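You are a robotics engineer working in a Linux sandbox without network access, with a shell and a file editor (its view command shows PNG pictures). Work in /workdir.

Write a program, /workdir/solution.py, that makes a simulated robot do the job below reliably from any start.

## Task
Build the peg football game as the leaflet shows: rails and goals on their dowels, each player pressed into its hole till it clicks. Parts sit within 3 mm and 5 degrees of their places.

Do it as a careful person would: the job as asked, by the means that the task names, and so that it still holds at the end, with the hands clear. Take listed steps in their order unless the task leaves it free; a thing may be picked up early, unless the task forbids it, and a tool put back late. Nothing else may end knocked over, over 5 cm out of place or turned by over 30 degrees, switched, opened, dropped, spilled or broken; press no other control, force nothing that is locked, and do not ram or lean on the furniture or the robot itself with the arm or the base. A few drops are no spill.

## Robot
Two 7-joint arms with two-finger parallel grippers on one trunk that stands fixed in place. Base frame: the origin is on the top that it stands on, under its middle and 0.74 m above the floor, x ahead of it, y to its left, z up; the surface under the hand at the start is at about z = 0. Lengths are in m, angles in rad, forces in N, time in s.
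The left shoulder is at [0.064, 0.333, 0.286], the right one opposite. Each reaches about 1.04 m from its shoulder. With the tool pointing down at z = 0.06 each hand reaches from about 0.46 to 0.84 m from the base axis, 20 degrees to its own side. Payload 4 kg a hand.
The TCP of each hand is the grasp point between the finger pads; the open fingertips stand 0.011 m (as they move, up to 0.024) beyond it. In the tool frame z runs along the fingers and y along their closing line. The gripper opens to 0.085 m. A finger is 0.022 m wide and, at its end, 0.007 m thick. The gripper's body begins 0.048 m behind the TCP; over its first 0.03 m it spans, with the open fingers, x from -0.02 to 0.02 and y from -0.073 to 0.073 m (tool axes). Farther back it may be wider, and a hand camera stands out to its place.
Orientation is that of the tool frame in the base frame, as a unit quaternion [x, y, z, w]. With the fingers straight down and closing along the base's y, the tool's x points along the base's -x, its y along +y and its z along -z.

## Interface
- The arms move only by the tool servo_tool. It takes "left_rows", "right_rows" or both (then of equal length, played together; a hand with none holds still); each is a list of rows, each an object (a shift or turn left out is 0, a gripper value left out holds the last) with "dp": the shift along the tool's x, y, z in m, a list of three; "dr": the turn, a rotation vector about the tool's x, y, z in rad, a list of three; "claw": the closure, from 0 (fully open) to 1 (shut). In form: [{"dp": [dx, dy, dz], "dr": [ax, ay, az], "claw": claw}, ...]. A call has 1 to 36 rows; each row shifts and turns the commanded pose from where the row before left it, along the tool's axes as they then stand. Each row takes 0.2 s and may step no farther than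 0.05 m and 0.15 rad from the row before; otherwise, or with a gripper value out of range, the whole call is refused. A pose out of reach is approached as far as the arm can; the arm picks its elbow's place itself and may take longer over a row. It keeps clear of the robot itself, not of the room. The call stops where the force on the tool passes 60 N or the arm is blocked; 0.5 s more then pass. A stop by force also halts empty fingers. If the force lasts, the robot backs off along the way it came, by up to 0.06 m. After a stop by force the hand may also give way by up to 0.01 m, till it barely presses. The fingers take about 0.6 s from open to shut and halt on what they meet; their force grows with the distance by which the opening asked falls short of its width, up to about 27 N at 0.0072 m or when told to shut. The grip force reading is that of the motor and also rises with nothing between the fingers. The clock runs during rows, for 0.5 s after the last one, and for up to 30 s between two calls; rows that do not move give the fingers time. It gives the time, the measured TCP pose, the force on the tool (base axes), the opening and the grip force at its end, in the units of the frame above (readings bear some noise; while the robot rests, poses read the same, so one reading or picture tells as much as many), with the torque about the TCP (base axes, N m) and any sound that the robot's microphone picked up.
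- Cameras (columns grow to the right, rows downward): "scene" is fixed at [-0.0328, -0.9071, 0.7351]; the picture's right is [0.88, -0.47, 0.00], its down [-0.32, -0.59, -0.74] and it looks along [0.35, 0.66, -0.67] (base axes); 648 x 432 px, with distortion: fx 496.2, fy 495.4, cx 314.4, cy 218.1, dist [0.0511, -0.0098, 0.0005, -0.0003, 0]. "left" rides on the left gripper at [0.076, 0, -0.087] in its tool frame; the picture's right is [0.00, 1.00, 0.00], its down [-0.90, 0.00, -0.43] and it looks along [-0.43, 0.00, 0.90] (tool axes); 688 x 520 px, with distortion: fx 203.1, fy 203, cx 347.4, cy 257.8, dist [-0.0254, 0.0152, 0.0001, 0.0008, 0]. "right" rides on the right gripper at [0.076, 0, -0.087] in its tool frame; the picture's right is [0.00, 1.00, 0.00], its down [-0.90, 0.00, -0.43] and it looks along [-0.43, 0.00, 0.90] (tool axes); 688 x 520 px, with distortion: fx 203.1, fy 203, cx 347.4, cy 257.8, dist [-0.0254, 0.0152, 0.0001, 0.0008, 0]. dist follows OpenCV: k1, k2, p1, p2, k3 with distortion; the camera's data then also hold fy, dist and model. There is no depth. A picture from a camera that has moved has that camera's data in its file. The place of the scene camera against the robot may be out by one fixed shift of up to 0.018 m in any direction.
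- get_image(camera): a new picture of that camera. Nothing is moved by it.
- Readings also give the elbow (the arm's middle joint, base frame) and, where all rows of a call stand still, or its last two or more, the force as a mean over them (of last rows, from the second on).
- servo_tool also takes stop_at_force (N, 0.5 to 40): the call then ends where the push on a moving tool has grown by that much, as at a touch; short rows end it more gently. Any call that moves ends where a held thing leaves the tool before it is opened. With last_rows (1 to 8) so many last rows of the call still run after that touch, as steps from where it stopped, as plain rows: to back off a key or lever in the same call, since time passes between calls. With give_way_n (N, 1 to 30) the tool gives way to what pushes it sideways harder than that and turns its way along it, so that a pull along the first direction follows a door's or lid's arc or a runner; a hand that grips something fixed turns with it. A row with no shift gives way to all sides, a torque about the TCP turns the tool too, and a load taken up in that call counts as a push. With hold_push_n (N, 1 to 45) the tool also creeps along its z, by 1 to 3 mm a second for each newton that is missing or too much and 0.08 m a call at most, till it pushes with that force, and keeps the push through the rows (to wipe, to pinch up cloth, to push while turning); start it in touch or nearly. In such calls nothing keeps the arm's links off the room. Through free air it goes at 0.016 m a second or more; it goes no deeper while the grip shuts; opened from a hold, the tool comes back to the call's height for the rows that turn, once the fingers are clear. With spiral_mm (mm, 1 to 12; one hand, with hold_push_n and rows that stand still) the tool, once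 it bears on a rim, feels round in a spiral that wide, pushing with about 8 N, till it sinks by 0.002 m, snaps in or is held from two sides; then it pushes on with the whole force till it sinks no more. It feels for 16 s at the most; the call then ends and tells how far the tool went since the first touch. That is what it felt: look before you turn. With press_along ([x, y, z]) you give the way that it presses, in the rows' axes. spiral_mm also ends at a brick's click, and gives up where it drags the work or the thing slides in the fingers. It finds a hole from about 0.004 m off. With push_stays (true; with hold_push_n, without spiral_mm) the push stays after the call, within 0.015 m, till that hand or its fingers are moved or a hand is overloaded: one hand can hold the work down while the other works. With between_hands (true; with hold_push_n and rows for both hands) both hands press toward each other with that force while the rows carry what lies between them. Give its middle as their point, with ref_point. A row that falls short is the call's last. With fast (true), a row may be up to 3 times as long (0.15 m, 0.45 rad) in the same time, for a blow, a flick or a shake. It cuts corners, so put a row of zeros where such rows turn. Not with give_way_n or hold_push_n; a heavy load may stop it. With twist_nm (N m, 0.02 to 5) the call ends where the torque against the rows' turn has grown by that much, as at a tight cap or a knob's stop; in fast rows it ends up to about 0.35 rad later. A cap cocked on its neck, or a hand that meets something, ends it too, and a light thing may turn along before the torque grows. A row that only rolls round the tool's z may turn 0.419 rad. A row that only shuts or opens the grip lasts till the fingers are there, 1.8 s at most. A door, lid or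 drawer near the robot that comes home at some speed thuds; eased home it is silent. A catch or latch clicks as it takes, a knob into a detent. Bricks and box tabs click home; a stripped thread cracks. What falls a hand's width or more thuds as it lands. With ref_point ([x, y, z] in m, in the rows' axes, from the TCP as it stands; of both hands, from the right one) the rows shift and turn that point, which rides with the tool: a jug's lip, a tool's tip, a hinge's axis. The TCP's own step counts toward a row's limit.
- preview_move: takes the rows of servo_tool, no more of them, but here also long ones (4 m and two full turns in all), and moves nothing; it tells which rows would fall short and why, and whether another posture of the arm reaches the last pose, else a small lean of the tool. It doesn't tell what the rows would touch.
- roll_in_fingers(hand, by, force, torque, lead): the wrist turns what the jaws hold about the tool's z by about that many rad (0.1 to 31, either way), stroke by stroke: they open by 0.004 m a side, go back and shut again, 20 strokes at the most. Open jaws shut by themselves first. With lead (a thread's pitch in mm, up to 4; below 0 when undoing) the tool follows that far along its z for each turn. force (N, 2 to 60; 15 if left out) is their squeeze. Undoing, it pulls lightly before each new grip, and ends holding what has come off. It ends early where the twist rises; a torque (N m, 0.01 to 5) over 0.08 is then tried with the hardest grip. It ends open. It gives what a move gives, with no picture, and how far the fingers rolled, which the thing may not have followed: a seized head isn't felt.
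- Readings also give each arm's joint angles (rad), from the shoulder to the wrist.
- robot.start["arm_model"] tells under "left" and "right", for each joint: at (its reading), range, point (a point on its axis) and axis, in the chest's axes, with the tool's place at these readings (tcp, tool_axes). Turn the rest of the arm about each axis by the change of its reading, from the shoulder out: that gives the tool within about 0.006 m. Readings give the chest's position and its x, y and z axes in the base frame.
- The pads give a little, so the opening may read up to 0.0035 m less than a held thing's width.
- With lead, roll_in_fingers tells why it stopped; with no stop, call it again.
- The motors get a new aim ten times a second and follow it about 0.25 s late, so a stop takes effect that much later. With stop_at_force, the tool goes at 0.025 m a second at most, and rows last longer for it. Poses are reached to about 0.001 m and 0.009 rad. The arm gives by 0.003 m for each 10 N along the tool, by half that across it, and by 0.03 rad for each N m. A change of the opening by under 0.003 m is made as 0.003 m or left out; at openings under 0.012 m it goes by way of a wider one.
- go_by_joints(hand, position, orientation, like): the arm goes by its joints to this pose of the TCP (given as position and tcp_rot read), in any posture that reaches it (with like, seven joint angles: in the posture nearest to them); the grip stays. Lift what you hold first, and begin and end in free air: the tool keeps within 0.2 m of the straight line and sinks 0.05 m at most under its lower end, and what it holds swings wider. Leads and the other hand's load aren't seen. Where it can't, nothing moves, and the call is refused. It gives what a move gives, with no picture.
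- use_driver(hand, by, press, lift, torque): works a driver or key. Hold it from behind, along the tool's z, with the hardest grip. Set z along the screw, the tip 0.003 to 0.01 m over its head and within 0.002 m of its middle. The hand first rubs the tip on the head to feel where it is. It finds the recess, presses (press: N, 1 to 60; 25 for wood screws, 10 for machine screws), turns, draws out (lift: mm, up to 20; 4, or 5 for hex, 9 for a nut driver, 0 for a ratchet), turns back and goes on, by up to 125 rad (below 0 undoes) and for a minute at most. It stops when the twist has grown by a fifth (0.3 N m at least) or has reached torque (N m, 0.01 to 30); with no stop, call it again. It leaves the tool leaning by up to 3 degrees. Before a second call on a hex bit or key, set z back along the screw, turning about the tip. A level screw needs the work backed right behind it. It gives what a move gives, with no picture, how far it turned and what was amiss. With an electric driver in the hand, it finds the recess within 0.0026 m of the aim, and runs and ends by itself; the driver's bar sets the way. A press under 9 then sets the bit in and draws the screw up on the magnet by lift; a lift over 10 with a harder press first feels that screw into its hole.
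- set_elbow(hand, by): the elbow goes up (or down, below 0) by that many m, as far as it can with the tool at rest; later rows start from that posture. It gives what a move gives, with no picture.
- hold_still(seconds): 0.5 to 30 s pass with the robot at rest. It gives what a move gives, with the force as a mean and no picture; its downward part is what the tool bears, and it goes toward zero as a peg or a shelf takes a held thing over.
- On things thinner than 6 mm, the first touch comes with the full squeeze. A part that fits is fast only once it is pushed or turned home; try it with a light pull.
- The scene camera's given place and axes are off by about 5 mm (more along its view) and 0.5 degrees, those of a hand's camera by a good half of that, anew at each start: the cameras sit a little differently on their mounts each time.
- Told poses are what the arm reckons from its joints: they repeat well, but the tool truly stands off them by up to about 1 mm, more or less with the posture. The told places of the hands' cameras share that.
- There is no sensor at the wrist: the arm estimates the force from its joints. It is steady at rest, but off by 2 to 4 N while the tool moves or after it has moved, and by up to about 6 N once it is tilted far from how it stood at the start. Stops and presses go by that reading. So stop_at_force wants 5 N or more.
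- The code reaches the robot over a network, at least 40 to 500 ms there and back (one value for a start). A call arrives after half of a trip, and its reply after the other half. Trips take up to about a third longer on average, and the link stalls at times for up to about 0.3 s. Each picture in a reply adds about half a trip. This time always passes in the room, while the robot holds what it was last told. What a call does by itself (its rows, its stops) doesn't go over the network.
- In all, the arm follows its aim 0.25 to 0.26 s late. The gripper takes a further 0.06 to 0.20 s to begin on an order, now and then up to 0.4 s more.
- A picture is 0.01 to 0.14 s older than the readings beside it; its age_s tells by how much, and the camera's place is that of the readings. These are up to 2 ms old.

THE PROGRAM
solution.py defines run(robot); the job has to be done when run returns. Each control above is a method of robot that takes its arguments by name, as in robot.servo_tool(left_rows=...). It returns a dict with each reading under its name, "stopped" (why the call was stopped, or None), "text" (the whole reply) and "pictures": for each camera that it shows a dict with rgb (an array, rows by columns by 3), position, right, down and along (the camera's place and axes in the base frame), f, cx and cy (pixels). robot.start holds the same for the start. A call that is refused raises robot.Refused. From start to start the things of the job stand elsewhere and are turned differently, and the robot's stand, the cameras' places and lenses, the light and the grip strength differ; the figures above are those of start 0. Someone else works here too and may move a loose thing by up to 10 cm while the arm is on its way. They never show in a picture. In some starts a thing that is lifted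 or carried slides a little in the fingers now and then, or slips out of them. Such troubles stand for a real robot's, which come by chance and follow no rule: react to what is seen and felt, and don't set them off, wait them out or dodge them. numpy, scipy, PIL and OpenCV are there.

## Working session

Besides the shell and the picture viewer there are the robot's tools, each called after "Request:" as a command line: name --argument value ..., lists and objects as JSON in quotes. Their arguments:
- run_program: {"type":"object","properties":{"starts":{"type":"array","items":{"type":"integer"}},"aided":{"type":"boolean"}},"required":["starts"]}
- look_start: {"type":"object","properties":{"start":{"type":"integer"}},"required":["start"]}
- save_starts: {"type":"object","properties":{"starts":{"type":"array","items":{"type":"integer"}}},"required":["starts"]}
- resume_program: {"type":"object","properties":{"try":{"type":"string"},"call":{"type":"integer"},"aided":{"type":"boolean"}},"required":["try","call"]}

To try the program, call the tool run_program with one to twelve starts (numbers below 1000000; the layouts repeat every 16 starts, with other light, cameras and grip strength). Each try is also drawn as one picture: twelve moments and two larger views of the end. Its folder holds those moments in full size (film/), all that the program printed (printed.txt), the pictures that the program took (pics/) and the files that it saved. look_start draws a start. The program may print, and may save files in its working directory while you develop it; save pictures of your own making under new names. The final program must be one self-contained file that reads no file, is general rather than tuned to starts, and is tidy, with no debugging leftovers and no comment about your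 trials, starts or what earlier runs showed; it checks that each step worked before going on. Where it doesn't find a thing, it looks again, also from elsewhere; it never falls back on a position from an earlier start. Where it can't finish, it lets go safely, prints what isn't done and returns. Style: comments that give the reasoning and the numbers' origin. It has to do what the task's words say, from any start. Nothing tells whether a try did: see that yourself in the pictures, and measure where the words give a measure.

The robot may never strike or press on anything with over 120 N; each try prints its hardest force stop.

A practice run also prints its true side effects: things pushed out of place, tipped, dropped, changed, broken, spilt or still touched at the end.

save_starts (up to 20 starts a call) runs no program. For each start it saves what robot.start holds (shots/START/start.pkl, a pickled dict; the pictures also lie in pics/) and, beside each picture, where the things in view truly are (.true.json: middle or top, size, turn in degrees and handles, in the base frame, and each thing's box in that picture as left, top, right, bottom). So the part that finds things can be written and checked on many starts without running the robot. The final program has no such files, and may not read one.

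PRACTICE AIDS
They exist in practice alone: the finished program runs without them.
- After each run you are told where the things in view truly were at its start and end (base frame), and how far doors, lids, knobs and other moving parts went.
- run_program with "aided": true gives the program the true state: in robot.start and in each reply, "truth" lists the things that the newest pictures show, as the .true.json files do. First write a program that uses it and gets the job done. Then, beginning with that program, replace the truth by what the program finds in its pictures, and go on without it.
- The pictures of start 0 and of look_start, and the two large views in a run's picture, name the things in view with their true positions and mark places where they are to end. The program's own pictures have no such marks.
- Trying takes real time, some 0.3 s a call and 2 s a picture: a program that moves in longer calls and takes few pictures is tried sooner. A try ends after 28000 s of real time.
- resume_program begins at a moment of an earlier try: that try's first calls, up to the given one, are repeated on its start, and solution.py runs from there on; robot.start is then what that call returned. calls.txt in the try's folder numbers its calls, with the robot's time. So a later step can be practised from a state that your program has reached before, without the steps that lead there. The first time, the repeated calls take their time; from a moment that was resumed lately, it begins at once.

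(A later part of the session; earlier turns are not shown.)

```bash
cd /workdir && cat src/g_scene.py && cat build.py && cat ed.py
```

```text
# ------------------------------------------------------------------------------------------------
# What is known of the things on the table
# ------------------------------------------------------------------------------------------------
def calibrate(views, boards):
    """The camera's place on its mount, from the pitch's lines in pictures of several poses; also the
    board's pose and the lines' miss in pixels. The mount's spread is that of the data sheet."""
    marks = []
    for view, board in zip(views, boards):
        points = apply(board, PITCH.points)
        good, uv, n = find_lines(view, points, PITCH.along @ board[:3, :3].T, 2 * MM)
        good &= view.sees(points) & (np.abs(dot(view.project(points) - uv, n)) < 0.9)
        marks.append((view, PITCH.points[good], uv[good], n[good]))

    def board_at(x):
        return flat(boards[0][0, 3] + x[6], boards[0][1, 3] + x[7], BOARD_TOP + x[8], yaw_of(boards[0]) + x[9])

    def misses(x):
        mount = pose(x[:3], x[3:6])
        return np.concatenate([dot(view.project(apply(board_at(x), points), view.told @ mount) - uv, n)
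                               for view, points, uv, n in marks] + [x[:3] / 0.003, x[3:6] / 0.005, [x[8] / 0.0002]])

    best = least_squares(misses, np.zeros(10), loss="soft_l1", f_scale=0.3, x_scale=1e-3)
    note("mount", best.x[:3] / MM, np.degrees(best.x[3:6]), best.x[8] / MM, np.percentile(np.abs(best.fun), [50, 90]))  #DEV
    return pose(best.x[:3], best.x[3:6]), board_at(best.x), np.percentile(np.abs(best.fun), 90)


class Part:
    """A loose part and its pose when last seen. A stray one is not where and as it was laid out."""

    def __init__(self, shape, T):
        self.shape, self.T = shape, T
        self.stray = False
        self.faced = shape.sort != "goal"       # whether it is known which way round it stands
        self.grip = self.held = None            # in the hand: the grip, and its pose in the tool's frame

    @property
    def middle(self):
        return apply(self.T, self.shape.height / 2 * UP)

    @property
    def balls(self):
        return balls_of(self.shape, self.T)

    def shows(self, view, best):
        """Whether a fit in a picture is of this part. A rail that was pushed along itself still fits with
        its long edges, but not with its holes. Those of a fallen one may be out of sight, or lit from below."""
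        return best.share > 0.6 and (self.shape.sort != "rail" or self.stray or has_holes(view, self.shape, best.T))

    def update(self, T, view):
        """Takes over a new measure, turned like the last one unless the picture shows a goal's net.
        Beyond 0.2 m a goal's posts are too few pixels wide to be sure."""
        turns = [0, np.pi] if self.shape.sort == "goal" else self.shape.turns
        self.T = max((T @ flat(0, 0, 0, turn) for turn in turns), key=lambda turned: turned[:3, 0] @ self.T[:3, 0])
        if self.shape.sort == "goal":
            turned, near = facing(view, self.T), norm(view.eye - T[:3, 3]) < 0.2
            if turned is not None and (near or not self.faced):
                self.T, self.faced = turned, near


class Place:
    """A place on the board, as a pose in the board's frame."""

    def __init__(self, shape, x, y, turn):
        self.shape, self.seat = shape, flat(x * MM, y * MM, 0, turn)
        self.name = f"the {shape.name} at ({x:g}, {y:g}) mm on the board"
        self.filled = False                     # a part has been put there
        self.clicked = False
        self.done = False                       # it is known to sit home


class Scene:
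    def __init__(self):
        self.board = None
        self.steps = [[Place(SHAPES[name], *spot) for spot in spots] for name, spots in STEPS]
        self.places = sum(self.steps, [])
        self.loose = []                         # the one seen longest ago first
        self.homes = []                         # shapes and poses of the parts as they were laid out
        self.trays = {}                         # measured only once a part has strayed
        self.tried = []                         # where parts were reached for, and with what grip

    def parts(self, shape):
        return [part for part in self.loose if part.shape is shape]

    def wanted(self, shape):
        return sum(place.shape is shape and not place.filled for place in self.places)

    def missing(self, shape):
        return self.wanted(shape) - len(self.parts(shape))

    def tries(self, part, grip=None):
        """How often a part was reached for where it lies now; with a grip, how often with its kind."""
        return sum(norm(middle - part.middle) < 0.01 and (grip is None or kind == grip.kind) for middle, kind in self.tried)

    def sticks_in(self, part, place):
        """Whether a part that counts as loose is so far in a place that it only wants pressing."""
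        joints = apply(inv(self.board @ place.seat) @ part.T, part.shape.joints)
        deep = 0.7 * ENGAGE if part.shape.sort == "player" else 2 * MM
        return upright(part.T) and any(norm(off[:, :2]).max() < TOLERANCE and off[:, 2].max() < deep
                                       for off in (joints - part.shape.joints, joints[::-1] - part.shape.joints))

    def shows_seated(self, view, place):
        """Whether a picture shows a part on its place. One that is on only one of its dowels still
        fits there with up to 0.6 of its contour."""
        shape, seat = place.shape, self.board @ place.seat
        best = fit([view], shape, seat, (MM, MM, MM, 0, 0, 0.01))
        off = norm(apply(best.T, shape.joints) - apply(seat, shape.joints)).max()
        trace.append(f"{best.share:.2f}/{best.count}/{off / MM:.1f}")  #DEV
        return best.share > 0.65 and best.count > 30 and off < TOLERANCE / 2

    def add(self, shape, T, views):
        """Notes a part that was seen. With one too many, the oldest sighting is of a part that has moved."""
        known = [part for part in self.parts(shape) if norm(part.T[:3, 3] - T[:3, 3]) < shape.apart]
        part = known[0] if known else Part(shape, T)
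        for view in views:
            part.update(T, view)
        self.loose = [other for other in self.loose if other is not part] + [part]
        if self.missing(shape) < 0:
            self.loose.remove(self.parts(shape)[0])
        if not known and sum(home is shape for home, _ in self.homes) < self.wanted(shape):
            self.homes.append((shape, part.T))
        note("found", shape.name, T[:3, 3] / MM, round(np.degrees(yaw_of(part.T))), round(np.degrees(tilt_of(part.T)))) if not known else None  #DEV

    def take_stock(self, views, shapes):
        """Notes the loose parts that stand upright beside the board."""
        for shape in filter(self.wanted, shapes):
            for T in find_standing(views, shape):
                clear = all(spaces(balls_of(shape, T), part.balls).min() > -2 * MM for part in self.loose if part.stray)
                if clear and not over_block(self.board, BOARD_HALF + 0.01, T[:3, 3]):
                    self.add(shape, T, views)

    def things(self, sort):
        """Shapes and poses of the known parts of a sort, loose or seated."""
        return ([(part.shape, part.T) for part in self.loose if part.shape.sort == sort]
                + [(place.shape, self.board @ place.seat) for place in self.places if place.filled and place.shape.sort == sort])

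    def forget_moved(self, views, shapes):
        """Forgets the parts that two near pictures do not show where they were."""
        for part in [part for part in self.loose if part.shape in shapes]:
            fits = [(view, fit([view], part.shape, part.T, resting(part.shape, part.T, MM, MM), (2.5, 1.5)))
                    for view in views if norm(view.eye[:2] - part.middle[:2]) < 0.2]
            shown = [part.shows(view, best) for view, best in fits if best.count > 30]
            if len(shown) > 1 and not any(shown):
                note("forgot", part.shape.name, part.T[:3, 3] / MM, [round(best.share, 2) for _, best in fits])  #DEV
                self.loose.remove(part)

    def note_strays(self, views, shapes):
        """Notes the parts that lie in any way. The longest are looked for first, as a short rail would
        fit on them too. Returns the spots where something seems to lie that wants a closer look."""
        snapshot(self, views, shapes)  #DEV
        self.forget_moved(views, shapes)
        hints = []
        for shape in sorted(shapes, key=lambda shape: -shape.lever):
            for _ in range(self.missing(shape)):
                best = find_fallen([view.without(self.things(shape.sort)) for view in views], shape, self.balls())
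                note("fallen?", shape.name, *([round(best.share, 2), best.count, best.T[:3, 3] / MM, round(np.degrees(yaw_of(best.T))), round(np.degrees(tilt_of(best.T)))] if best else []))  #DEV
                if best is None or best.share < shape.sure:
                    hints += [best.T[:3, 3]] if best else []
                    break
                part = Part(shape, shape.right_way_up(best.T))
                # Overviews tell a height to 2 mm; it cannot lie lower than on the ground, unless its peg is in a hole.
                sunk = self.room().ground(part.balls[:, :3], -3 * MM) + part.balls[:, 3] - part.balls[:, 2]
                most = 0 if shape.sort == "player" and upright(part.T) else 3 * MM
                part.T, part.stray = shifted(part.T, np.clip(sunk.max(), 0, most) * UP), True
                for view in views:
                    part.update(part.T, view)
                self.loose.append(part)
        return hints

    def note_trays(self, views):
        for colour in TRAYS:
            # The rails are nearly orange.
            tray = find_tray([view.without(self.things("rail")) for view in views], colour)
            if tray:
                self.trays[colour] = tray

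    def balls(self, *but):
        """The parts, and the bare dowels of the places, as obstacles; but not those that are named."""
        balls = [part.balls for part in self.loose if part not in but]
        for place in self.places:
            seat = self.board @ place.seat
            if place.filled and place not in but:
                balls.append(balls_of(place.shape, seat))
            elif place.shape.sort != "player" and place not in but:
                balls.append(np.column_stack([apply(seat, place.shape.joints + 7 * MM * UP), [3 * MM] * 2]))
        return np.concatenate(balls)

    def rack(self):
        """The pose of the rack's top and its half sizes, from where the players stood; if all were seen."""
        spots = [T[:2, 3] / MM for shape, T in self.homes if shape.sort == "player"]
        if len(spots) < sum(place.shape.sort == "player" for place in self.places):
            return []
        middle, size, degrees = cv2.minAreaRect(np.float32(spots))
        return [(flat(*np.array(middle) * MM, RACK_TOP, np.radians(degrees)), np.array(size) * MM / 2 + RACK_RIM)]

    def room(self, *but):
        # The stand is behind the board and the trays; what was dropped later tells nothing of it.
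        edge = apply(self.board, corners([(np.append(-BOARD_HALF, 0), np.append(BOARD_HALF, 0))]))[:, 0].max()
        farthest = max([edge + 0.01] + [balls_of(*home)[:, 0].max() for home in self.homes])
        trays = list(self.trays.values())
        balls = np.concatenate([self.balls(*but)] + [rim_balls(*tray) for tray in trays])
        return Room([(self.board, BOARD_HALF)] + self.rack() + trays, balls, farthest)

    def stops(self, part):
        """Free and level poses in which to set a part down for a while. A player stands on its peg or lies,
        on the bare spots of the pitch; the others go on the emptied rack or where one was laid out."""
        shape, headings = part.shape, [flat(0, 0, 0, heading) for heading in np.radians(np.arange(0, 360, 30))]
        lying = pose((shape.height / 3, 0, shape.boxes[..., 0].max()), (0, -np.pi / 2, 0))
        if shape.sort == "player":
            stances = [pose(ENGAGE * UP)] + [heading @ lying for heading in headings]
            stops = [self.board @ flat(x * MM, side * y * MM, 0) @ T for T in stances
                     for x, y in ((-125, 70), (0, 86), (125, 70)) for side in (-1, 1)]
        else:
            stances = [np.eye(4)]
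            if shape.sort == "goal":
                stances += [lying, lying @ flat(0, 0, 0, np.pi), pose(shape.height * UP) @ DOWN]
            stops = [top @ flat(shift, shift, 0) @ heading @ T for top, _ in self.rack()
                     for shift in (0, 0.025, -0.025) for heading in headings for T in stances]
            stops += [T for home, T in self.homes if home is shape]
            stops = [T for T in stops if not over_block(self.board, BOARD_HALF + 0.02, balls_of(shape, T)[:, :3]).any()]
        others = self.balls(part)
        return [T for T in stops if spaces(balls_of(shape, T), others).min() > 12 * MM
                and not (upright(part.T) and norm(T[:2, 3] - part.T[:2, 3]) < 0.02)]


# ------------------------------------------------------------------------------------------------
# Ways for a part: to its place, or first to where it can be taken with another grip
# ------------------------------------------------------------------------------------------------
DETOUR = 4.0                                    # cost of one more grip
PUSH_LEANS = np.radians([0, 15, -15, 30, -30])


class Way:
    """The pose to which a held part goes next, and the cost from there to the end. It is either put
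    in a `place`, or set down, or taken over by a `taker`: the other hand, its grip and its way."""

    def __init__(self, cost, T, place=None, taker=None):
        self.cost, self.T, self.place, self.taker = cost, T, place, taker


def straight_ways(scene, arms, place):
    """For each hand and grip that can put a part in a place, the way there."""
    room, ways = scene.room(place, *[part for part in scene.parts(place.shape) if part.stray]), {}
    for arm, grip in itertools.product(arms, GRIPS[place.shape]):
        if grip.seats:
            (cost,), (seat,) = best_turns(arm, grip, room, place.shape, [scene.board @ place.seat])
            ways[arm, grip] = Way(cost, seat, place)
    return ways


def ways_by_stops(scene, arms, part, ways=None):
    """These ways and those that lead to them by up to three stops; without any, just the ways to an upright stop."""
    stops, room = scene.stops(part), scene.room(part)
    if not stops:
        return {}
    table = {hold: best_turns(*hold, room, part.shape, stops) for hold in itertools.product(arms, GRIPS[part.shape])}
    if ways is None:
        return {hold: Way(costs[i], turned[i]) for hold, (costs, turned) in table.items()
                for i in [np.argmin(np.where(upright(turned), costs, np.inf))] if upright(turned[i])}
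    ways = dict(ways)
    for _ in range(3):
        onward = np.min([np.where(grip.suits(turned), costs + grip.cost + ways[arm, grip].cost, np.inf)
                         for (arm, grip), (costs, turned) in table.items() if (arm, grip) in ways], 0)
        for hold, (costs, turned) in table.items():
            totals = costs + onward + DETOUR
            if hold not in ways or totals.min() < ways[hold].cost:
                ways[hold] = Way(totals.min(), turned[totals.argmin()])
    return ways


def ways_by_hand_over(arms, shape, ways):
    """For a rail on its side, which one hand alone cannot turn up: it is held between the shoulders,
    rolled by 45 degrees, so that the other hand comes in from the other side by as much. The hands
    are 44 mm thick; they keep 55 mm apart, with their cameras turned away from each other."""
    found = {}
    for giver, taker in (arms, arms[::-1]):
        meeting = flat(0.36, 0, 0.17, 0 if giver.shoulder[1] > 0 else np.pi) @ pose(turn=(np.pi / 4, 0, 0))
        offers = [(way.cost + grip.cost + taker.strain(meeting @ turn @ grip.tool), turn @ grip.tool, grip, way)
                  for (arm, grip), way in ways.items() if arm is taker and grip.seats and way.cost < np.inf
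                  for turn in (flat(0, 0, 0, turn) for turn in shape.turns)]
        for grip in GRIPS[shape]:
            fitting = [(cost, other, way, tool @ inv(other.tool)) for cost, tool, other, way in offers
                       for apart in [tool[0, 3] - grip.tool[0, 3]]
                       if abs(apart) > 54 * MM and apart * tool[0, 0] > 0 > apart * grip.tool[0, 0]
                       and apart * tool[0, 2] < 1e-6 and apart * grip.tool[0, 2] > -1e-6]
            if fitting and not grip.seats:
                cost, other, way, turn = min(fitting, key=lambda offer: offer[0])
                cost += giver.strain(meeting @ grip.tool) + DETOUR
                found[giver, grip] = Way(cost, meeting, taker=(taker, other, turn, way))
    return found


def pushes(part, room, yaw):
    """Ways to put the flat back of the shut fingers 14 mm behind a part, 4 mm over its underside, to
    push it toward `yaw`. Beside a wall they have to keep off its middle line."""
    frame = flat(*part.middle[:2], 0, yaw)
    (x, y, z), radius = apply(inv(frame), part.balls[:, :3]).T, part.balls[:, 3]
    for aside in np.array([0, -4, 4, -8, 8]) * MM:
        rear = np.where(np.abs(y - aside) < FINGER_HALF + radius + 3 * MM, x - radius, np.inf)
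        spot = frame @ pose((rear.min() - 21 * MM, aside, 0))
        spot[2, 3] = max((z - radius)[rear < rear.min() + 6 * MM].min(), room.ground(spot[:3, 3], 0)) + 4 * MM
        for heading, lean in itertools.product((-np.pi / 2, np.pi / 2), PUSH_LEANS):
            yield Push(part, spot @ flat(0, 0, 0, heading), lean, yaw, abs(aside) / (4 * MM), on_top=False)


def drags(part, yaw):
    """Ways to set the shut fingertips lengthwise on a part, as their rubber holds better than the ground.
    A goal would topple, and a player would roll unless it is drawn along itself."""
    sort = part.shape.sort
    along = part.T[:2, 0 if sort == "rail" else 2]
    heading = np.arctan2(along[1], along[0])
    if sort == "rail" or sort == "player" and abs(np.sin(heading - yaw)) < 0.3:
        low, high = part.shape.boxes[0 if sort == "rail" else 1]
        top = apply(part.T, (low + high) / 2) + UP / np.abs(2 * part.T[2, :3] / (high - low)).max()
        for aside, turn, lean in itertools.product((0, -4 * MM, 4 * MM), (0, np.pi), PUSH_LEANS):
            spot = flat(*top, heading + turn) @ pose((-np.sign(lean) * FINGER_HALF, aside, 0))
            yield Push(part, spot, lean, yaw, 0.5 + abs(aside) / (2 * MM), on_top=True)


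def shoves(scene, arms, part, ways):
    """For a part that lies too close to something for a grip: the pushes along its own axes and the
    board's that slide it to where one of the ways can begin. Each is a hand, a push and its way."""
    shape, room = part.shape, scene.room(part)

    def ground_and_space(T):
        space = beyond_boxes(apply(inv(T), room.balls[:, :3]), shape.boxes) - room.balls[:, 3]
        return room.ground(balls_of(shape, T)[:, :3], 3 * MM), space.min(initial=0)

    def slides_to(T, before=ground_and_space(part.T)):
        ground, space = ground_and_space(T)
        return np.abs(ground - before[0]).max() < TRAY_FLOOR + MM and space > before[1] - 2.5 * MM

    level_axis = max(part.T[:2, :3].T, key=norm)
    for yaw in np.add.outer([np.arctan2(*level_axis[::-1]), yaw_of(scene.board)], np.arange(4) * np.pi / 2).flat:
        path = np.array([shifted(part.T, distance * flat(0, 0, 0, yaw)[:3, 0]) for distance in steps(0, 240, 5) * MM])
        poses = list(itertools.takewhile(slides_to, path[:-3]))[3::3]
        onward = np.min([best_turns(arm, grip, room, shape, poses, taking=True)[0] + grip.cost + way.cost
                         for (arm, grip), way in ways.items()], 0) if poses else [np.inf]
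        if min(onward) == np.inf:
            continue
        for arm, push in itertools.product(arms, [*pushes(part, room, yaw), *drags(part, yaw)]):
            # From behind, the fingers go one step farther than the part, which they do not touch at first.
            first = 1 if push.on_top else 2
            ends = path[::3][:first + len(poses)]
            costs = np.maximum.accumulate(pose_costs(arm, room, ends @ push.tool, 0))[first:]
            costs += onward + np.arange(len(poses)) / 6
            yield arm, push, Way(costs.min() + DETOUR, ends[first + costs.argmin()])
import glob,sys
final='final' in sys.argv
out=''
for f in sorted(glob.glob('src/*.py')):
    if final and 'z_dev' in f: continue
    for l in open(f):
        if final and l.rstrip().endswith('#DEV'): continue
        out+=l
drops=[a[6:] for a in sys.argv if a.startswith('drops=')]
out=out.replace('__DROPS__',drops[0] if drops else '[]')
nud=[a[7:] for a in sys.argv if a.startswith('nudges=')]
out=out.replace('__NUDGES__',nud[0] if nud else '[]')
open('solution.py','w').write(out); compile(out,'solution.py','exec'); print(len(out.splitlines()),'lines')
def sub(f,a,b):
    f='src/'+f; s=open(f).read(); assert s.count(a)==1,(f,s.count(a),a); open(f,'w').write(s.replace(a,b))
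def cut(f,a,z,b):
    """replace from the start of a up to (not including) z; z None: to the end"""
    f='src/'+f; s=open(f).read(); assert s.count(a)==1,(f,s.count(a),a); i=s.index(a); j=len(s) if z is None else s.index(z,i+1); open(f,'w').write(s[:i]+b+s[j:])
```

```bash
cd /workdir && sed -n 245,370p src/h_job.py
```

```text
        tool = part.T @ part.grip.tool
        for other in list(self.scene.loose):
            if other is not part and norm(other.balls[:, :2] - tool[:2, 3]).min() < 0.06:
                best = seek_near(view, other.shape, other.T)
                note("neighbour", other.shape.name, round(best.share, 2), best.count) if best.share < 0.6 else None  #DEV
                if best.share > 0.7 and best.count > 30:
                    other.update(best.T, view)
                elif best.share < 0.35 and best.count > 30 and self.scene.tries(part) == 1:
                    self.lose(other, "next to it is not where it was")
        if self.scene.room(part).crowding(tool[None], part.grip.opening)[0] > IMPOSSIBLE:
            raise Trouble(f"the {part.shape.name} has too little room for this grip")
        return view

    def take(self, part):
        """Grips a part and lifts it. Someone may move it at any time, so it is looked at from above,
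        just over its top and between the fingers."""
        arm, shape, grip = self.arm, part.shape, part.grip

        def hover():
            return part.T @ pose((shape.height + 6 * MM) * grip.up) @ grip.tool

        def refit(views, T, shift, rise, tilt=0.0):
            return fit(views, shape, T, resting(shape, T, shift * MM, rise * MM, tilt), (2.5, 1.5))

        arm.travel(self.look_from_above(part.T @ grip.tool), gap=grip.opening)
        views = [self.confirm(part)]
        arm.travel(hover(), level=0)
        views.append(self.confirm(part))
        if grip.seats and not part.faced:
            arm.travel(arm.raised(hand_at(part.T[:3, 3] + 0.086 * UP, yaw_of(hover() @ DOWN)), 0), level=0)
            self.confirm(part)
            arm.travel(hover(), level=0)
        # Two directions tell its height, and how a fallen one leans; if by under 2 mm, it lies level.
        part.T = refit(views, part.T, 2, 2, 0.05 * part.stray).T
        note("refit", part.T[:3, 3] / MM, np.degrees(np.arccos(min(1, part.T[2, :3] @ grip.up))).round(1)) if part.stray else None  #DEV
        if norm((part.T[:3, :3] @ grip.up)[:2]) * shape.lever < 2 * MM:
            part.T = refit(views, levelled(part.T, grip.up), 1, 1).T
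        arm.settle(hover(), np.zeros((1, 3)), 1.2 * MM)
        short = 0.0
        if arm.play([part.T @ grip.tool], step=0.005, stop_at_force=8):
            # Beside a fallen part, the fingertips may touch the ground just before they are there.
            short = max(arm.tool[2, 3] - (part.T @ grip.tool)[2, 3], 0) + 1.5 * MM
            note("short", short / MM)  #DEV
            if short > 4 * MM * part.stray:
                self.scene.tried.append((part.middle, grip.kind))
                self.lose(part, "cannot be reached: the fingers met something")
            arm.rise(1.5 * MM)
        view = arm.look()
        both = refit([views[0], view], part.T, 2, 1)
        close = fit([view], shape, both.T, resting(shape, both.T, MM, 0), (1.5,))
        note("both", (both.T[:3, 3] - part.T[:3, 3]) / MM, round(both.share, 2), round(close.share, 2), close.count, both.T[:3, 3] / MM, (close.T[:3, 3] - both.T[:3, 3]) / MM)  #DEV
        if not part.shows(view, close):
            self.lose(part, "moved")
        part.T = close.T
        if not short:
            arm.settle(part.T @ grip.tool, np.zeros((1, 3)), 1.0 * MM)
        if not self.shut_on(arm, part, grip, part.T):
            self.lose(part, "is not between the fingers")
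        self.scene.loose.remove(part)
        self.load = part
        arm.rise(0.016, step=0.005)
        if shape.sort == "rail":
            # A drooping rail would sweep over the board, so its hold is checked before it is carried.
            high = arm.raised(arm.aim, CARRY_LEVEL)
            arm.go([high, arm.raised(self.level(high), 0)])
            if not self.in_hand(arm.look()) and self.scene.tries(part) < 4:
                raise Trouble("the rail has sagged in the fingers")

    def shove(self, part, way):
        """Slides a part along with the shut fingers. It may roll or swerve, so it is looked for anew."""
        arm, move = self.arm, way.T[:3, 3] - part.T[:3, 3]
        arm.travel(self.look_from_above(part.T @ part.grip.tool), gap=28 * MM)
        self.confirm(part)
        start, on_top = part.T @ part.grip.tool, part.grip.on_top
        above = shifted(start, (0.008 if on_top else 0.03) * UP)
        arm.travel(shifted(start, 0.03 * UP), level=0, gap=0)
        arm.settle(above, np.zeros((1, 3)), 1.2 * MM)
        if on_top:
            # The stop leaves the arm barely touching; 1.5 mm more make 5 N.
            ready = arm.push_down(0.013, 5) and not arm.play([shifted(arm.aim, -1.5 * MM * UP)])
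        else:
            ready = not arm.play([start], step=0.005, stop_at_force=8)
        if ready:
            arm.play([shifted(arm.aim, move)], step=0.004, stop_at_force=8)
        note("shoved", (arm.tool[:3, 3] - start[:3, 3]) / MM, move / MM, arm.force)  #DEV
        part.T = shifted(part.T, (arm.tool[:3, 3] - start[:3, 3]) * (1, 1, 0))
        free = shifted(arm.aim, 4 * MM * (UP if on_top else -unit(move)))
        arm.play([free, shifted(free, 0.04 * UP)], step=0.01)
        self.lose(part, "had to be pushed to where it can be gripped")

    def shut_on(self, arm, part, grip, T):
        """Shuts the fingers on a part at the pose T, and tells whether they hold it, and not a tray's
        rim (3 mm) along with it; if not, they open again."""
        arm.set_gap(0)
        note("gripped", arm.gap / MM, arm.force, (inv(arm.tool) @ T)[:3, 3] / MM)  #DEV
        if not -PADS_GIVE < arm.gap - grip.width < 1.5 * MM:
            arm.set_gap(grip.opening)
            return False
        # The closing fingers have centred the part and squared it to their pads.
        planned = inv(grip.tool)
        part.grip, part.held = grip, shifted(planned, (inv(arm.tool) @ T - planned)[:3, 3] * (1, 0, 1))
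        return True

    def level(self, tool):
        """The tool's pose turned so that the held part hangs level."""
        return levelled(tool, self.load.held[:3, :3] @ self.load.grip.up)

    def in_hand(self, view):
        """Measures the held part in the tool's frame, and tells whether it is held well. It may have
        slid down the pads, and turned between them. One camera can hardly tell a player's slide from
        a shift toward the fingers' far side, nor see a rail's height and pitch; so small changes
        count as shifts, large ones as slides, and a rail is left to level itself on the dowels."""
        arm, part = self.arm, self.load
        shape, T = part.shape, arm.tool @ part.held
        if arm.gap < part.grip.width - PADS_GIVE:
            raise Trouble(f"the {shape.name} slipped out of the fingers")
        if not part.grip.seats:
            return True
        if shape.sort == "rail":
            best = fit([view], shape, T, (0.2 * MM, 0.4 * MM, 3 * MM, 0, 0.03, 0.005), (2.5, 1.5))
            change = inv(T) @ best.T
            new = T @ flat(0, change[1, 3], 0, yaw_of(change))
            well = best.share > 0.5 and tilt_of(change) < 0.07
        else:
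            shape, pads = HELD_GOAL if shape.sort == "goal" else shape, apply(inv(part.held), (0, 0, 0.012))
            poses = [T @ about(pads, pose(-slide * UP, (0, pitch, 0)))
```

```bash
cd /workdir && cat src/a_head.py && cat src/e_arm.py
```

```text
"""Builds the peg football game: red players, blue players, goals, end rails, side rails.

Every part goes through the same cycle: find it with a hand camera, pick the hand and grip that
reach both the part and its place, measure part and board in one picture just over the place,
feel it in, press it home and look whether it sits. Lengths are in m, angles in rad, forces in N.
"""
import collections
import copy
import itertools

import cv2
import numpy as np
from scipy.optimize import least_squares
from scipy.spatial.transform import Rotation

MM = 0.001
UP = np.array([0.0, 0.0, 1.0])
DOWN = np.diag([1.0, -1.0, -1.0, 1.0])             # turns a frame so that its z points down

# ------------------------------------------------------------------------------------------------
# The game. Sizes are measured on close pictures of the parts. The board's frame lies in the middle
# of its top, x toward the blue end.
# ------------------------------------------------------------------------------------------------
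BOARD_HALF = np.array([165, 110]) * MM
BOARD_TOP = 22 * MM                                # over the table
TRAY_FLOOR, TRAY_RIM = 4 * MM, 14 * MM
TRAYS = {"orange": (208, 295), "teal": (220, 320)}         # their sizes in mm
RACK_TOP = 15 * MM                                 # the block in which the players stand
RACK_RIM = 17 * MM                                 # it reaches this far beyond the outer ones
PITCH_HALF = np.array([147.6, 92.7]) * MM          # middles of the white lines
BOX_FRONT, BOX_HALF, CIRCLE = 88 * MM, 49.2 * MM, 27.3 * MM
ENGAGE = 10 * MM                                   # length of a player's peg and of a dowel

# The leaflet's steps 2 to 6 in their order, places as in its view from above: part, x and y in mm,
# turn. A goal's own x points to its net, which faces away from the pitch.
STEPS = [
    ("red player", [(-105, 0, 0), (-65, 55, 0), (-45, 0, 0), (-65, -55, 0), (20, -55, 0), (65, 55, 0)]),
    ("blue player", [(105, 0, 0), (65, -55, 0), (45, 0, 0), (20, 55, 0), (-20, 55, 0), (-20, -55, 0)]),
    ("goal", [(-137.5, 0, np.pi), (137.5, 0, 0)]),
    ("end rail", [(-158, 0, np.pi / 2), (158, 0, np.pi / 2)]),
    ("side rail", [(0, -103, 0), (0, 103, 0)]),
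]

# ------------------------------------------------------------------------------------------------
# The hand (from the robot's data sheet; the fingertips' reach from touching the board)
# ------------------------------------------------------------------------------------------------
FULL_GAP = 85.2 * MM
FINGER_HALF = 11 * MM


def tip_reach(gap):
    """How far the fingertips stand beyond the TCP: the linkage draws them back as they open."""
    return np.interp(gap / MM, [0, 15, 32, 50, 65, 76, 85], [22.8, 22.8, 22.0, 20.1, 17.1, 14.0, 10.0]) * MM


def hand_boxes(gap, stroke=0.0):
    """The hand as boxes (low and high corner, tool axes): the body, and each finger's pad with its
    `stroke` inward, backing and linkage. Their sizes are read off their outline in the hand's picture."""
    g, tip = gap / 2, tip_reach(gap)
    boxes = [((-0.022, -0.075, -0.08), (0.022, 0.075, -0.046))]
    for inner, outer, half, back, front in ((-0.0004 - stroke, 0.009, 0.0118, -0.02, tip + 0.0007),
                                            (0.003, 0.017, 0.012, -0.02, tip - 0.01),
                                            (-0.002, 0.045, 0.02, -0.05, tip - 0.036)):
        boxes += [((-half, g + inner, back), (half, g + outer, front)),
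                  ((-half, -g - outer, back), (half, -g - inner, front))]
    return np.array(boxes)


class Trouble(Exception):
    """A step did not work out; the caller looks again and starts it anew."""


# ------------------------------------------------------------------------------------------------
# Poses are 4 x 4 matrices
# ------------------------------------------------------------------------------------------------
def pose(p=(0, 0, 0), turn=(0, 0, 0)):
    T = np.eye(4)
    T[:3, :3] = Rotation.from_rotvec(turn).as_matrix()
    T[:3, 3] = p
    return T


def flat(x, y, z, yaw=0.0):
    return pose((x, y, z), (0, 0, yaw))


def hand_at(p, heading, lean=0.0):
    """The tool at p, pointing down, its camera toward `heading`; `lean` lowers the camera's side."""
    return flat(*p, heading) @ pose(turn=(0, lean, 0)) @ DOWN


def about(point, move):
    """A move whose turn is about a point."""
    return pose(point) @ move @ pose(-np.asarray(point))


def inv(T):
    return np.linalg.inv(T)


def apply(T, points):
    return np.asarray(points) @ T[:3, :3].T + T[:3, 3]


def apply_each(poses, points):
    return points @ poses[:, :3, :3].transpose(0, 2, 1) + poses[:, None, :3, 3]


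def shifted(T, by):
    return pose(by) @ T


def turn_of(T):
    return Rotation.from_matrix(T[:3, :3]).as_rotvec()


def yaw_of(T):
    return np.arctan2(T[1, 0] - T[0, 1], T[0, 0] + T[1, 1])


def tilt_of(T):
    return np.arccos(np.clip(T[2, 2], -1, 1))


def upright(T):
    return T[..., 2, 2] > 0.7


def levelled(T, up):
    """A pose turned by the least angle that makes one of its own directions point up."""
    now = T[:3, :3] @ up
    return about(T[:3, 3], pose(turn=unit(np.cross(now, UP)) * np.arccos(np.clip(now[2], -1, 1)))) @ T


def wrap(angle):
    return (angle + np.pi) % (2 * np.pi) - np.pi


def norm(v):
    return np.linalg.norm(v, axis=-1)


def dot(a, b):
    return (a * b).sum(-1)


def unit(v):
    return v / np.maximum(norm(v), 1e-12)[..., None]


def ramp(v, lo, hi):
    return np.clip((v - lo) / (hi - lo), 0, 1)


def steps(low, high, step):
    return np.arange(low, high + step / 2, step)




# ------------------------------------------------------------------------------------------------
# One arm
# ------------------------------------------------------------------------------------------------
UPPER_ARM, FOREARM, WRIST_TO_TCP = 0.4208, 0.3143, 0.3095      # from the arm model's joint axes
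ELBOW_UP = [-0.6, 0.2, 0, 1.87, 0, 1.1, 0]                     # either arm's joints where it is parked
CARRY_LEVEL = 0.125        # TCP height at which a held goal or peg passes 15 mm over a seated goal


def angle_about(a, b, axis):
    return np.arctan2(dot(np.cross(a, b), axis), dot(a, b))


def heading_and_tilt(tool):
    """Splits a tool's orientation into its camera's heading and its tilt from straight down."""
    heading = yaw_of(tool @ DOWN)
    return heading, turn_of(tool @ DOWN @ flat(0, 0, 0, -heading))


def rows_between(start, poses):
    rows = []
    for T in poses:
        step, start = inv(start) @ T, T
        rows.append({"dp": step[:3, 3].tolist(), "dr": turn_of(step).tolist()})
    return rows


class Arm:
    def __init__(self, robot, name):
        self.robot, self.name = robot, name
        model = robot.start["arm_model"][name]
        self.shoulder = np.append(model["point"][0][:2], model["point"][1][2]) + robot.start["chest position"]
        self.roll_sense = np.sign(np.dot(model["axis"][6], model["tool_axes"][2]))
        self.mount, self.calibrated = np.eye(4), False
        self.clicked = self.barred = False
        self.read(robot.start)
        self.aim = self.tool        # rows are steps from the commanded pose, so it is tracked here

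    def read(self, reply):
        self.tool = pose(reply[self.name + "_position"], Rotation.from_quat(reply[self.name + "_tcp_rot"]).as_rotvec())
        self.gap = reply[self.name + "_finger_gap"]
        self.force = np.array(reply[self.name + "_contact_force"])
        self.joints = reply[self.name + "_joint angles"]
        self.roll = self.roll_sense * self.joints[6]
        self.clicked |= any(sound in str(reply.get("heard")) for sound in ("snap", "click"))
        self.reply = reply  #DEV

    def view_of(self, picture):
        return View(picture, self.mount, self.tool, self.gap)

    def look(self):
        return self.view_of(self.robot.get_image(camera=self.name)["pictures"][self.name])

    # ---- what the arm can reach ----

    def posture(self, tools):
        """Shoulder-to-wrist distance and the three wrist angles for tool poses, with the elbow up."""
        y, z = tools[..., :3, 1], tools[..., :3, 2]
        out = tools[..., :3, 3] - WRIST_TO_TCP * z - self.shoulder
        span, ahead = norm(out), unit(out)
        side = unit(np.cross(UP, ahead))
        c = np.clip((UPPER_ARM ** 2 + span ** 2 - FOREARM ** 2) / (2 * UPPER_ARM * span), -1, 1)[..., None]
        forearm = unit(out - UPPER_ARM * (c * ahead + np.sqrt(1 - c * c) * np.cross(ahead, side)))
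        hinge = unit(np.cross(forearm, z))
        return span, angle_about(side, hinge, forearm), angle_about(forearm, z, hinge), angle_about(hinge, -y, z)

    def strain(self, tools):
        """0 for easy poses, 1 near a limit and steeply more beyond it. The elbow's range allows a
        span of 0.244 to 0.735 m; the wrist flips when straight, bends to 2.04 and rolls to 3.05.
        The forearm meets the other arm when the wrist comes within 0.16 m of that arm's foot."""
        span, twist, bend, roll = self.posture(tools)
        across = norm((tools[..., :3, 3] - WRIST_TO_TCP * tools[..., :3, 2] - self.shoulder * (1, -1, 1))[..., :2])
        limits = ((span, 0.28, 0.255), (span, 0.68, 0.72), (bend, 0.3, 0.12), (bend, 1.8, 1.98),
                  (np.abs(twist), 1.1, 1.7), (np.abs(roll), 2.6, 2.92), (across, 0.2, 0.178))
        return sum(np.maximum((value - easy) / (hard - easy), 0) ** 4 for value, easy, hard in limits)

    def raised(self, tools, level):
        """Poses lifted to a level, or higher where the wrist would come too near the shoulder."""
        tools = np.array(tools)
        out = tools[..., :3, 3] - WRIST_TO_TCP * tools[..., :3, 2] - self.shoulder
        lack = 0.265 ** 2 - dot(out[..., :2], out[..., :2])
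        clear = (lack > 0) * np.maximum(np.sqrt(np.abs(lack)) - out[..., 2], 0)
        tools[..., 2, 3] += np.maximum(level - tools[..., 2, 3], clear)
        return tools

    def route(self, start, goal, roll, level=CARRY_LEVEL):
        """Poses that lead up to a level, across and down to the goal, and the wrist's roll there.
        The way bends round the arm's own foot, and the wrist turns the way its joint allows."""
        a, b = self.raised(start, level), self.raised(goal, level)
        (heading_a, tilt_a), (heading_b, tilt_b) = heading_and_tilt(a), heading_and_tilt(b)
        out_a, out_b = a[:3, 3] - self.shoulder, b[:3, 3] - self.shoulder
        ways = []
        for turn in wrap(heading_b - heading_a) + 2 * np.pi * np.array([0, -1, 1]):
            count = int(max(norm(out_b - out_a) / 0.04, np.hypot(turn, norm(tilt_b - tilt_a)) / 0.135)) + 1
            way = []
            for t in np.arange(count + 1) / count:
                out = out_a + t * (out_b - out_a)
                least = min(0.27, (1 - t) * norm(out_a[:2]) + t * norm(out_b[:2]))
                out[:2] *= max(1, least / norm(out[:2]))
                tool = pose(self.shoulder + out, tilt_a + t * (tilt_b - tilt_a)) @ hand_at((0, 0, 0), heading_a + t * turn)
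                way.append(self.raised(tool, level))
            rolls = np.unwrap(np.append(roll, self.posture(np.array(way))[3]))
            ways.append((abs(rolls[-1]), way, rolls[-1]))
        _, way, roll = min(ways, key=lambda w: w[0])
        return way + [goal], roll

    def can_follow(self, goals):
        """Asks the robot whether the routes through these poses are in reach and clear of itself."""
        poses, roll = [self.aim], self.roll
        for goal in goals:
            way, roll = self.route(poses[-1], goal, roll)
            poses += way[:-2:4] + way[-2:]
        if len(poses) > 37:
            poses = [poses[i] for i in np.linspace(0, len(poses) - 1, 37).round().astype(int)]
        reply = self.robot.preview_move(**{self.name + "_rows": rows_between(self.aim, poses[1:])})
        note("preview", reply["text"][:300]) if "fall short" in reply["text"] else None  #DEV
        return "fall short" not in reply["text"]

    # ---- moving ----

    def play(self, poses, step=0.045, gap=None, **options):
        """Moves through the poses in rows of at most `step` and 0.14 rad. Returns why it stopped, if it did."""
        fine = [self.aim]
        for T in poses:
            start, move = fine[-1], inv(fine[-1]) @ T
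            count = int(np.ceil(max(norm(move[:3, 3]) / step, norm(turn_of(move)) / 0.14) - 1e-6))
            fine += [start @ pose(t * move[:3, 3], t * turn_of(move)) for t in np.linspace(0, 1, count + 1)[1:]]
        rows = rows_between(self.aim, fine[1:]) or [{}]
        if gap is not None:
            rows[0]["claw"] = float(np.clip(1 - gap / FULL_GAP, 0, 1))
        for first in range(0, len(rows), 36):
            reply = self.robot.servo_tool(**{self.name + "_rows": rows[first:first + 36]}, **options)
            self.read(reply)
            self.barred = "out of reach" in reply["text"]
            stopped = reply["stopped"] or self.barred and "the pose is out of reach"
            if stopped:
                note("stopped", stopped[:200], reply.get("heard"), reply["text"][:200] * (not reply["stopped"])) if "stop_at_force" not in options or "force on the tool changed" not in stopped else None  #DEV
                self.aim = self.tool
                return stopped
        self.aim = fine[-1]
        return None

    def go(self, poses, **options):
        """A move through free air, which has to arrive. After a miss the next rows count from where
        the tool stands, so the last pose is asked for once more."""
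        for way in (poses, poses[-1:]):
            stopped = self.play(way, **options)
            if stopped:
                raise Trouble(f"the {self.name} hand was stopped: {stopped}")
            if norm(self.tool[:3, 3] - self.aim[:3, 3]) < 12 * MM:
                return
            self.aim = self.tool
        raise Trouble(f"the {self.name} hand did not arrive")

    def lower(self, goal):
        """A short way down where something may be in the way. 8 N is twice the force reading's error."""
        self.go([goal], step=0.005, stop_at_force=8)

    def travel(self, goal, level=CARRY_LEVEL, **options):
        self.go(self.route(self.aim, goal, self.roll, level)[0], **options)

    def rise(self, height, **options):
        self.go([shifted(self.aim, height * UP)], **options)

    def settle(self, goal, points, within=0.55 * MM):
        """Brings points that ride on the tool to where the goal has them. Each aim is met with a
        fresh error of about 0.5 mm and 0.3 degrees, so only half of a small miss is asked for again."""
        for _ in range(5):
            miss = norm((apply(goal, points) - apply(self.tool, points)) * (1, 1, 0.4)).max()
            if miss < within:
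                break
            rest = inv(self.tool) @ goal
            share = 1.0 if miss > 1.5 * MM else 0.5
            self.go([self.aim @ pose(share * rest[:3, 3], share * turn_of(rest))])
        note("settled", (miss / MM).round(2)) if miss > 1.2 * MM else None  #DEV

    def set_gap(self, gap):
        self.play([], gap=gap)

    def push_down(self, distance, force, step=1.2 * MM):
        """Goes down till the push has grown by `force`; tells whether it did. At 6 mm/s the arm's
        lag of 0.25 s adds about 4 N."""
        return self.play([shifted(self.aim, -distance * UP)], step=step, stop_at_force=force) is not None

    def press_straight(self, goal, force, depth):
        """Presses down in steps of 2 mm (5 N) till it clicks, the push reaches `force` or the tool
        is `depth` above the goal. The loaded arm bends sideways, which would cock a peg by several
        degrees and jam it, so each step also steers back over the goal."""
        for step in range(25):
            if self.clicked or self.force[2] > force or self.tool[2, 3] < goal[2, 3] + depth:
                break
            drift = (goal[:3, 3] - self.tool[:3, 3]) * (1, 1, 0)
            down = 2 * MM * (norm(drift) < 1.5 * MM or step % 3 == 2)
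            if self.play([shifted(self.aim, 0.7 * drift - down * UP)]):
                break
            trace.append(((self.tool[:3, 3] - goal[:3, 3]) / MM).round(1).tolist() + [self.force[2]])  #DEV
        note("press", len(trace), trace[-2:], self.clicked); trace.clear()  #DEV

    def let_go(self, opening):
        """The arm is unloaded first, or it would spring down as the fingers open."""
        self.go([shifted(self.aim, self.tool[:3, 3] - self.aim[:3, 3])])
        self.set_gap(opening)

    def feel_for_hole(self):
        """Lets the robot spiral on the rim until the part sinks."""
        down = (self.tool[:3, :3].T @ -UP).tolist()
        self.read(self.robot.servo_tool(**{self.name + "_rows": [{}] * 3}, hold_push_n=8, spiral_mm=3, press_along=down))
        self.aim = self.tool
        note("spiral", self.reply["stopped"], self.reply.get("heard"))  #DEV

    def back_off(self):
        """From the edge of its reach, the way up and toward its own side is nearly always open."""
        if self.barred:
            aside = np.clip(self.shoulder[1] - self.tool[1, 3], -0.06, 0.06)
            self.play([shifted(self.aim, (0, aside, 0.05))], step=0.01, stop_at_force=8)

    @property
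    def wound_up(self):
        """Work close to its foot can leave the shoulder turned round, where its joints soon run out."""
        return abs(self.joints[0]) > 2 or self.joints[1] < -0.1

    def park(self):
        """Waits high on its own side, 35 degrees outward, where the other arm never has to go."""
        outward = 0.6 * np.sign(self.shoulder[1])
        spot = hand_at(self.shoulder + (0.34 * np.cos(outward), 0.34 * np.sin(outward), -0.03), outward)
        if self.wound_up:
            self.play(self.route(self.aim, spot, self.roll, 0.18)[0])
        elif norm((self.tool - spot)[:3, 3]) > 0.02:
            self.travel(spot, level=0.18)
        if self.wound_up and self.tool[2, 3] > 0.17:
            self.read(self.robot.go_by_joints(hand=self.name, position=spot[:3, 3].tolist(), like=ELBOW_UP,
                                              orientation=Rotation.from_matrix(spot[:3, :3]).as_quat().tolist()))
            self.aim = self.tool
            note("unwound", self.joints)  #DEV
```

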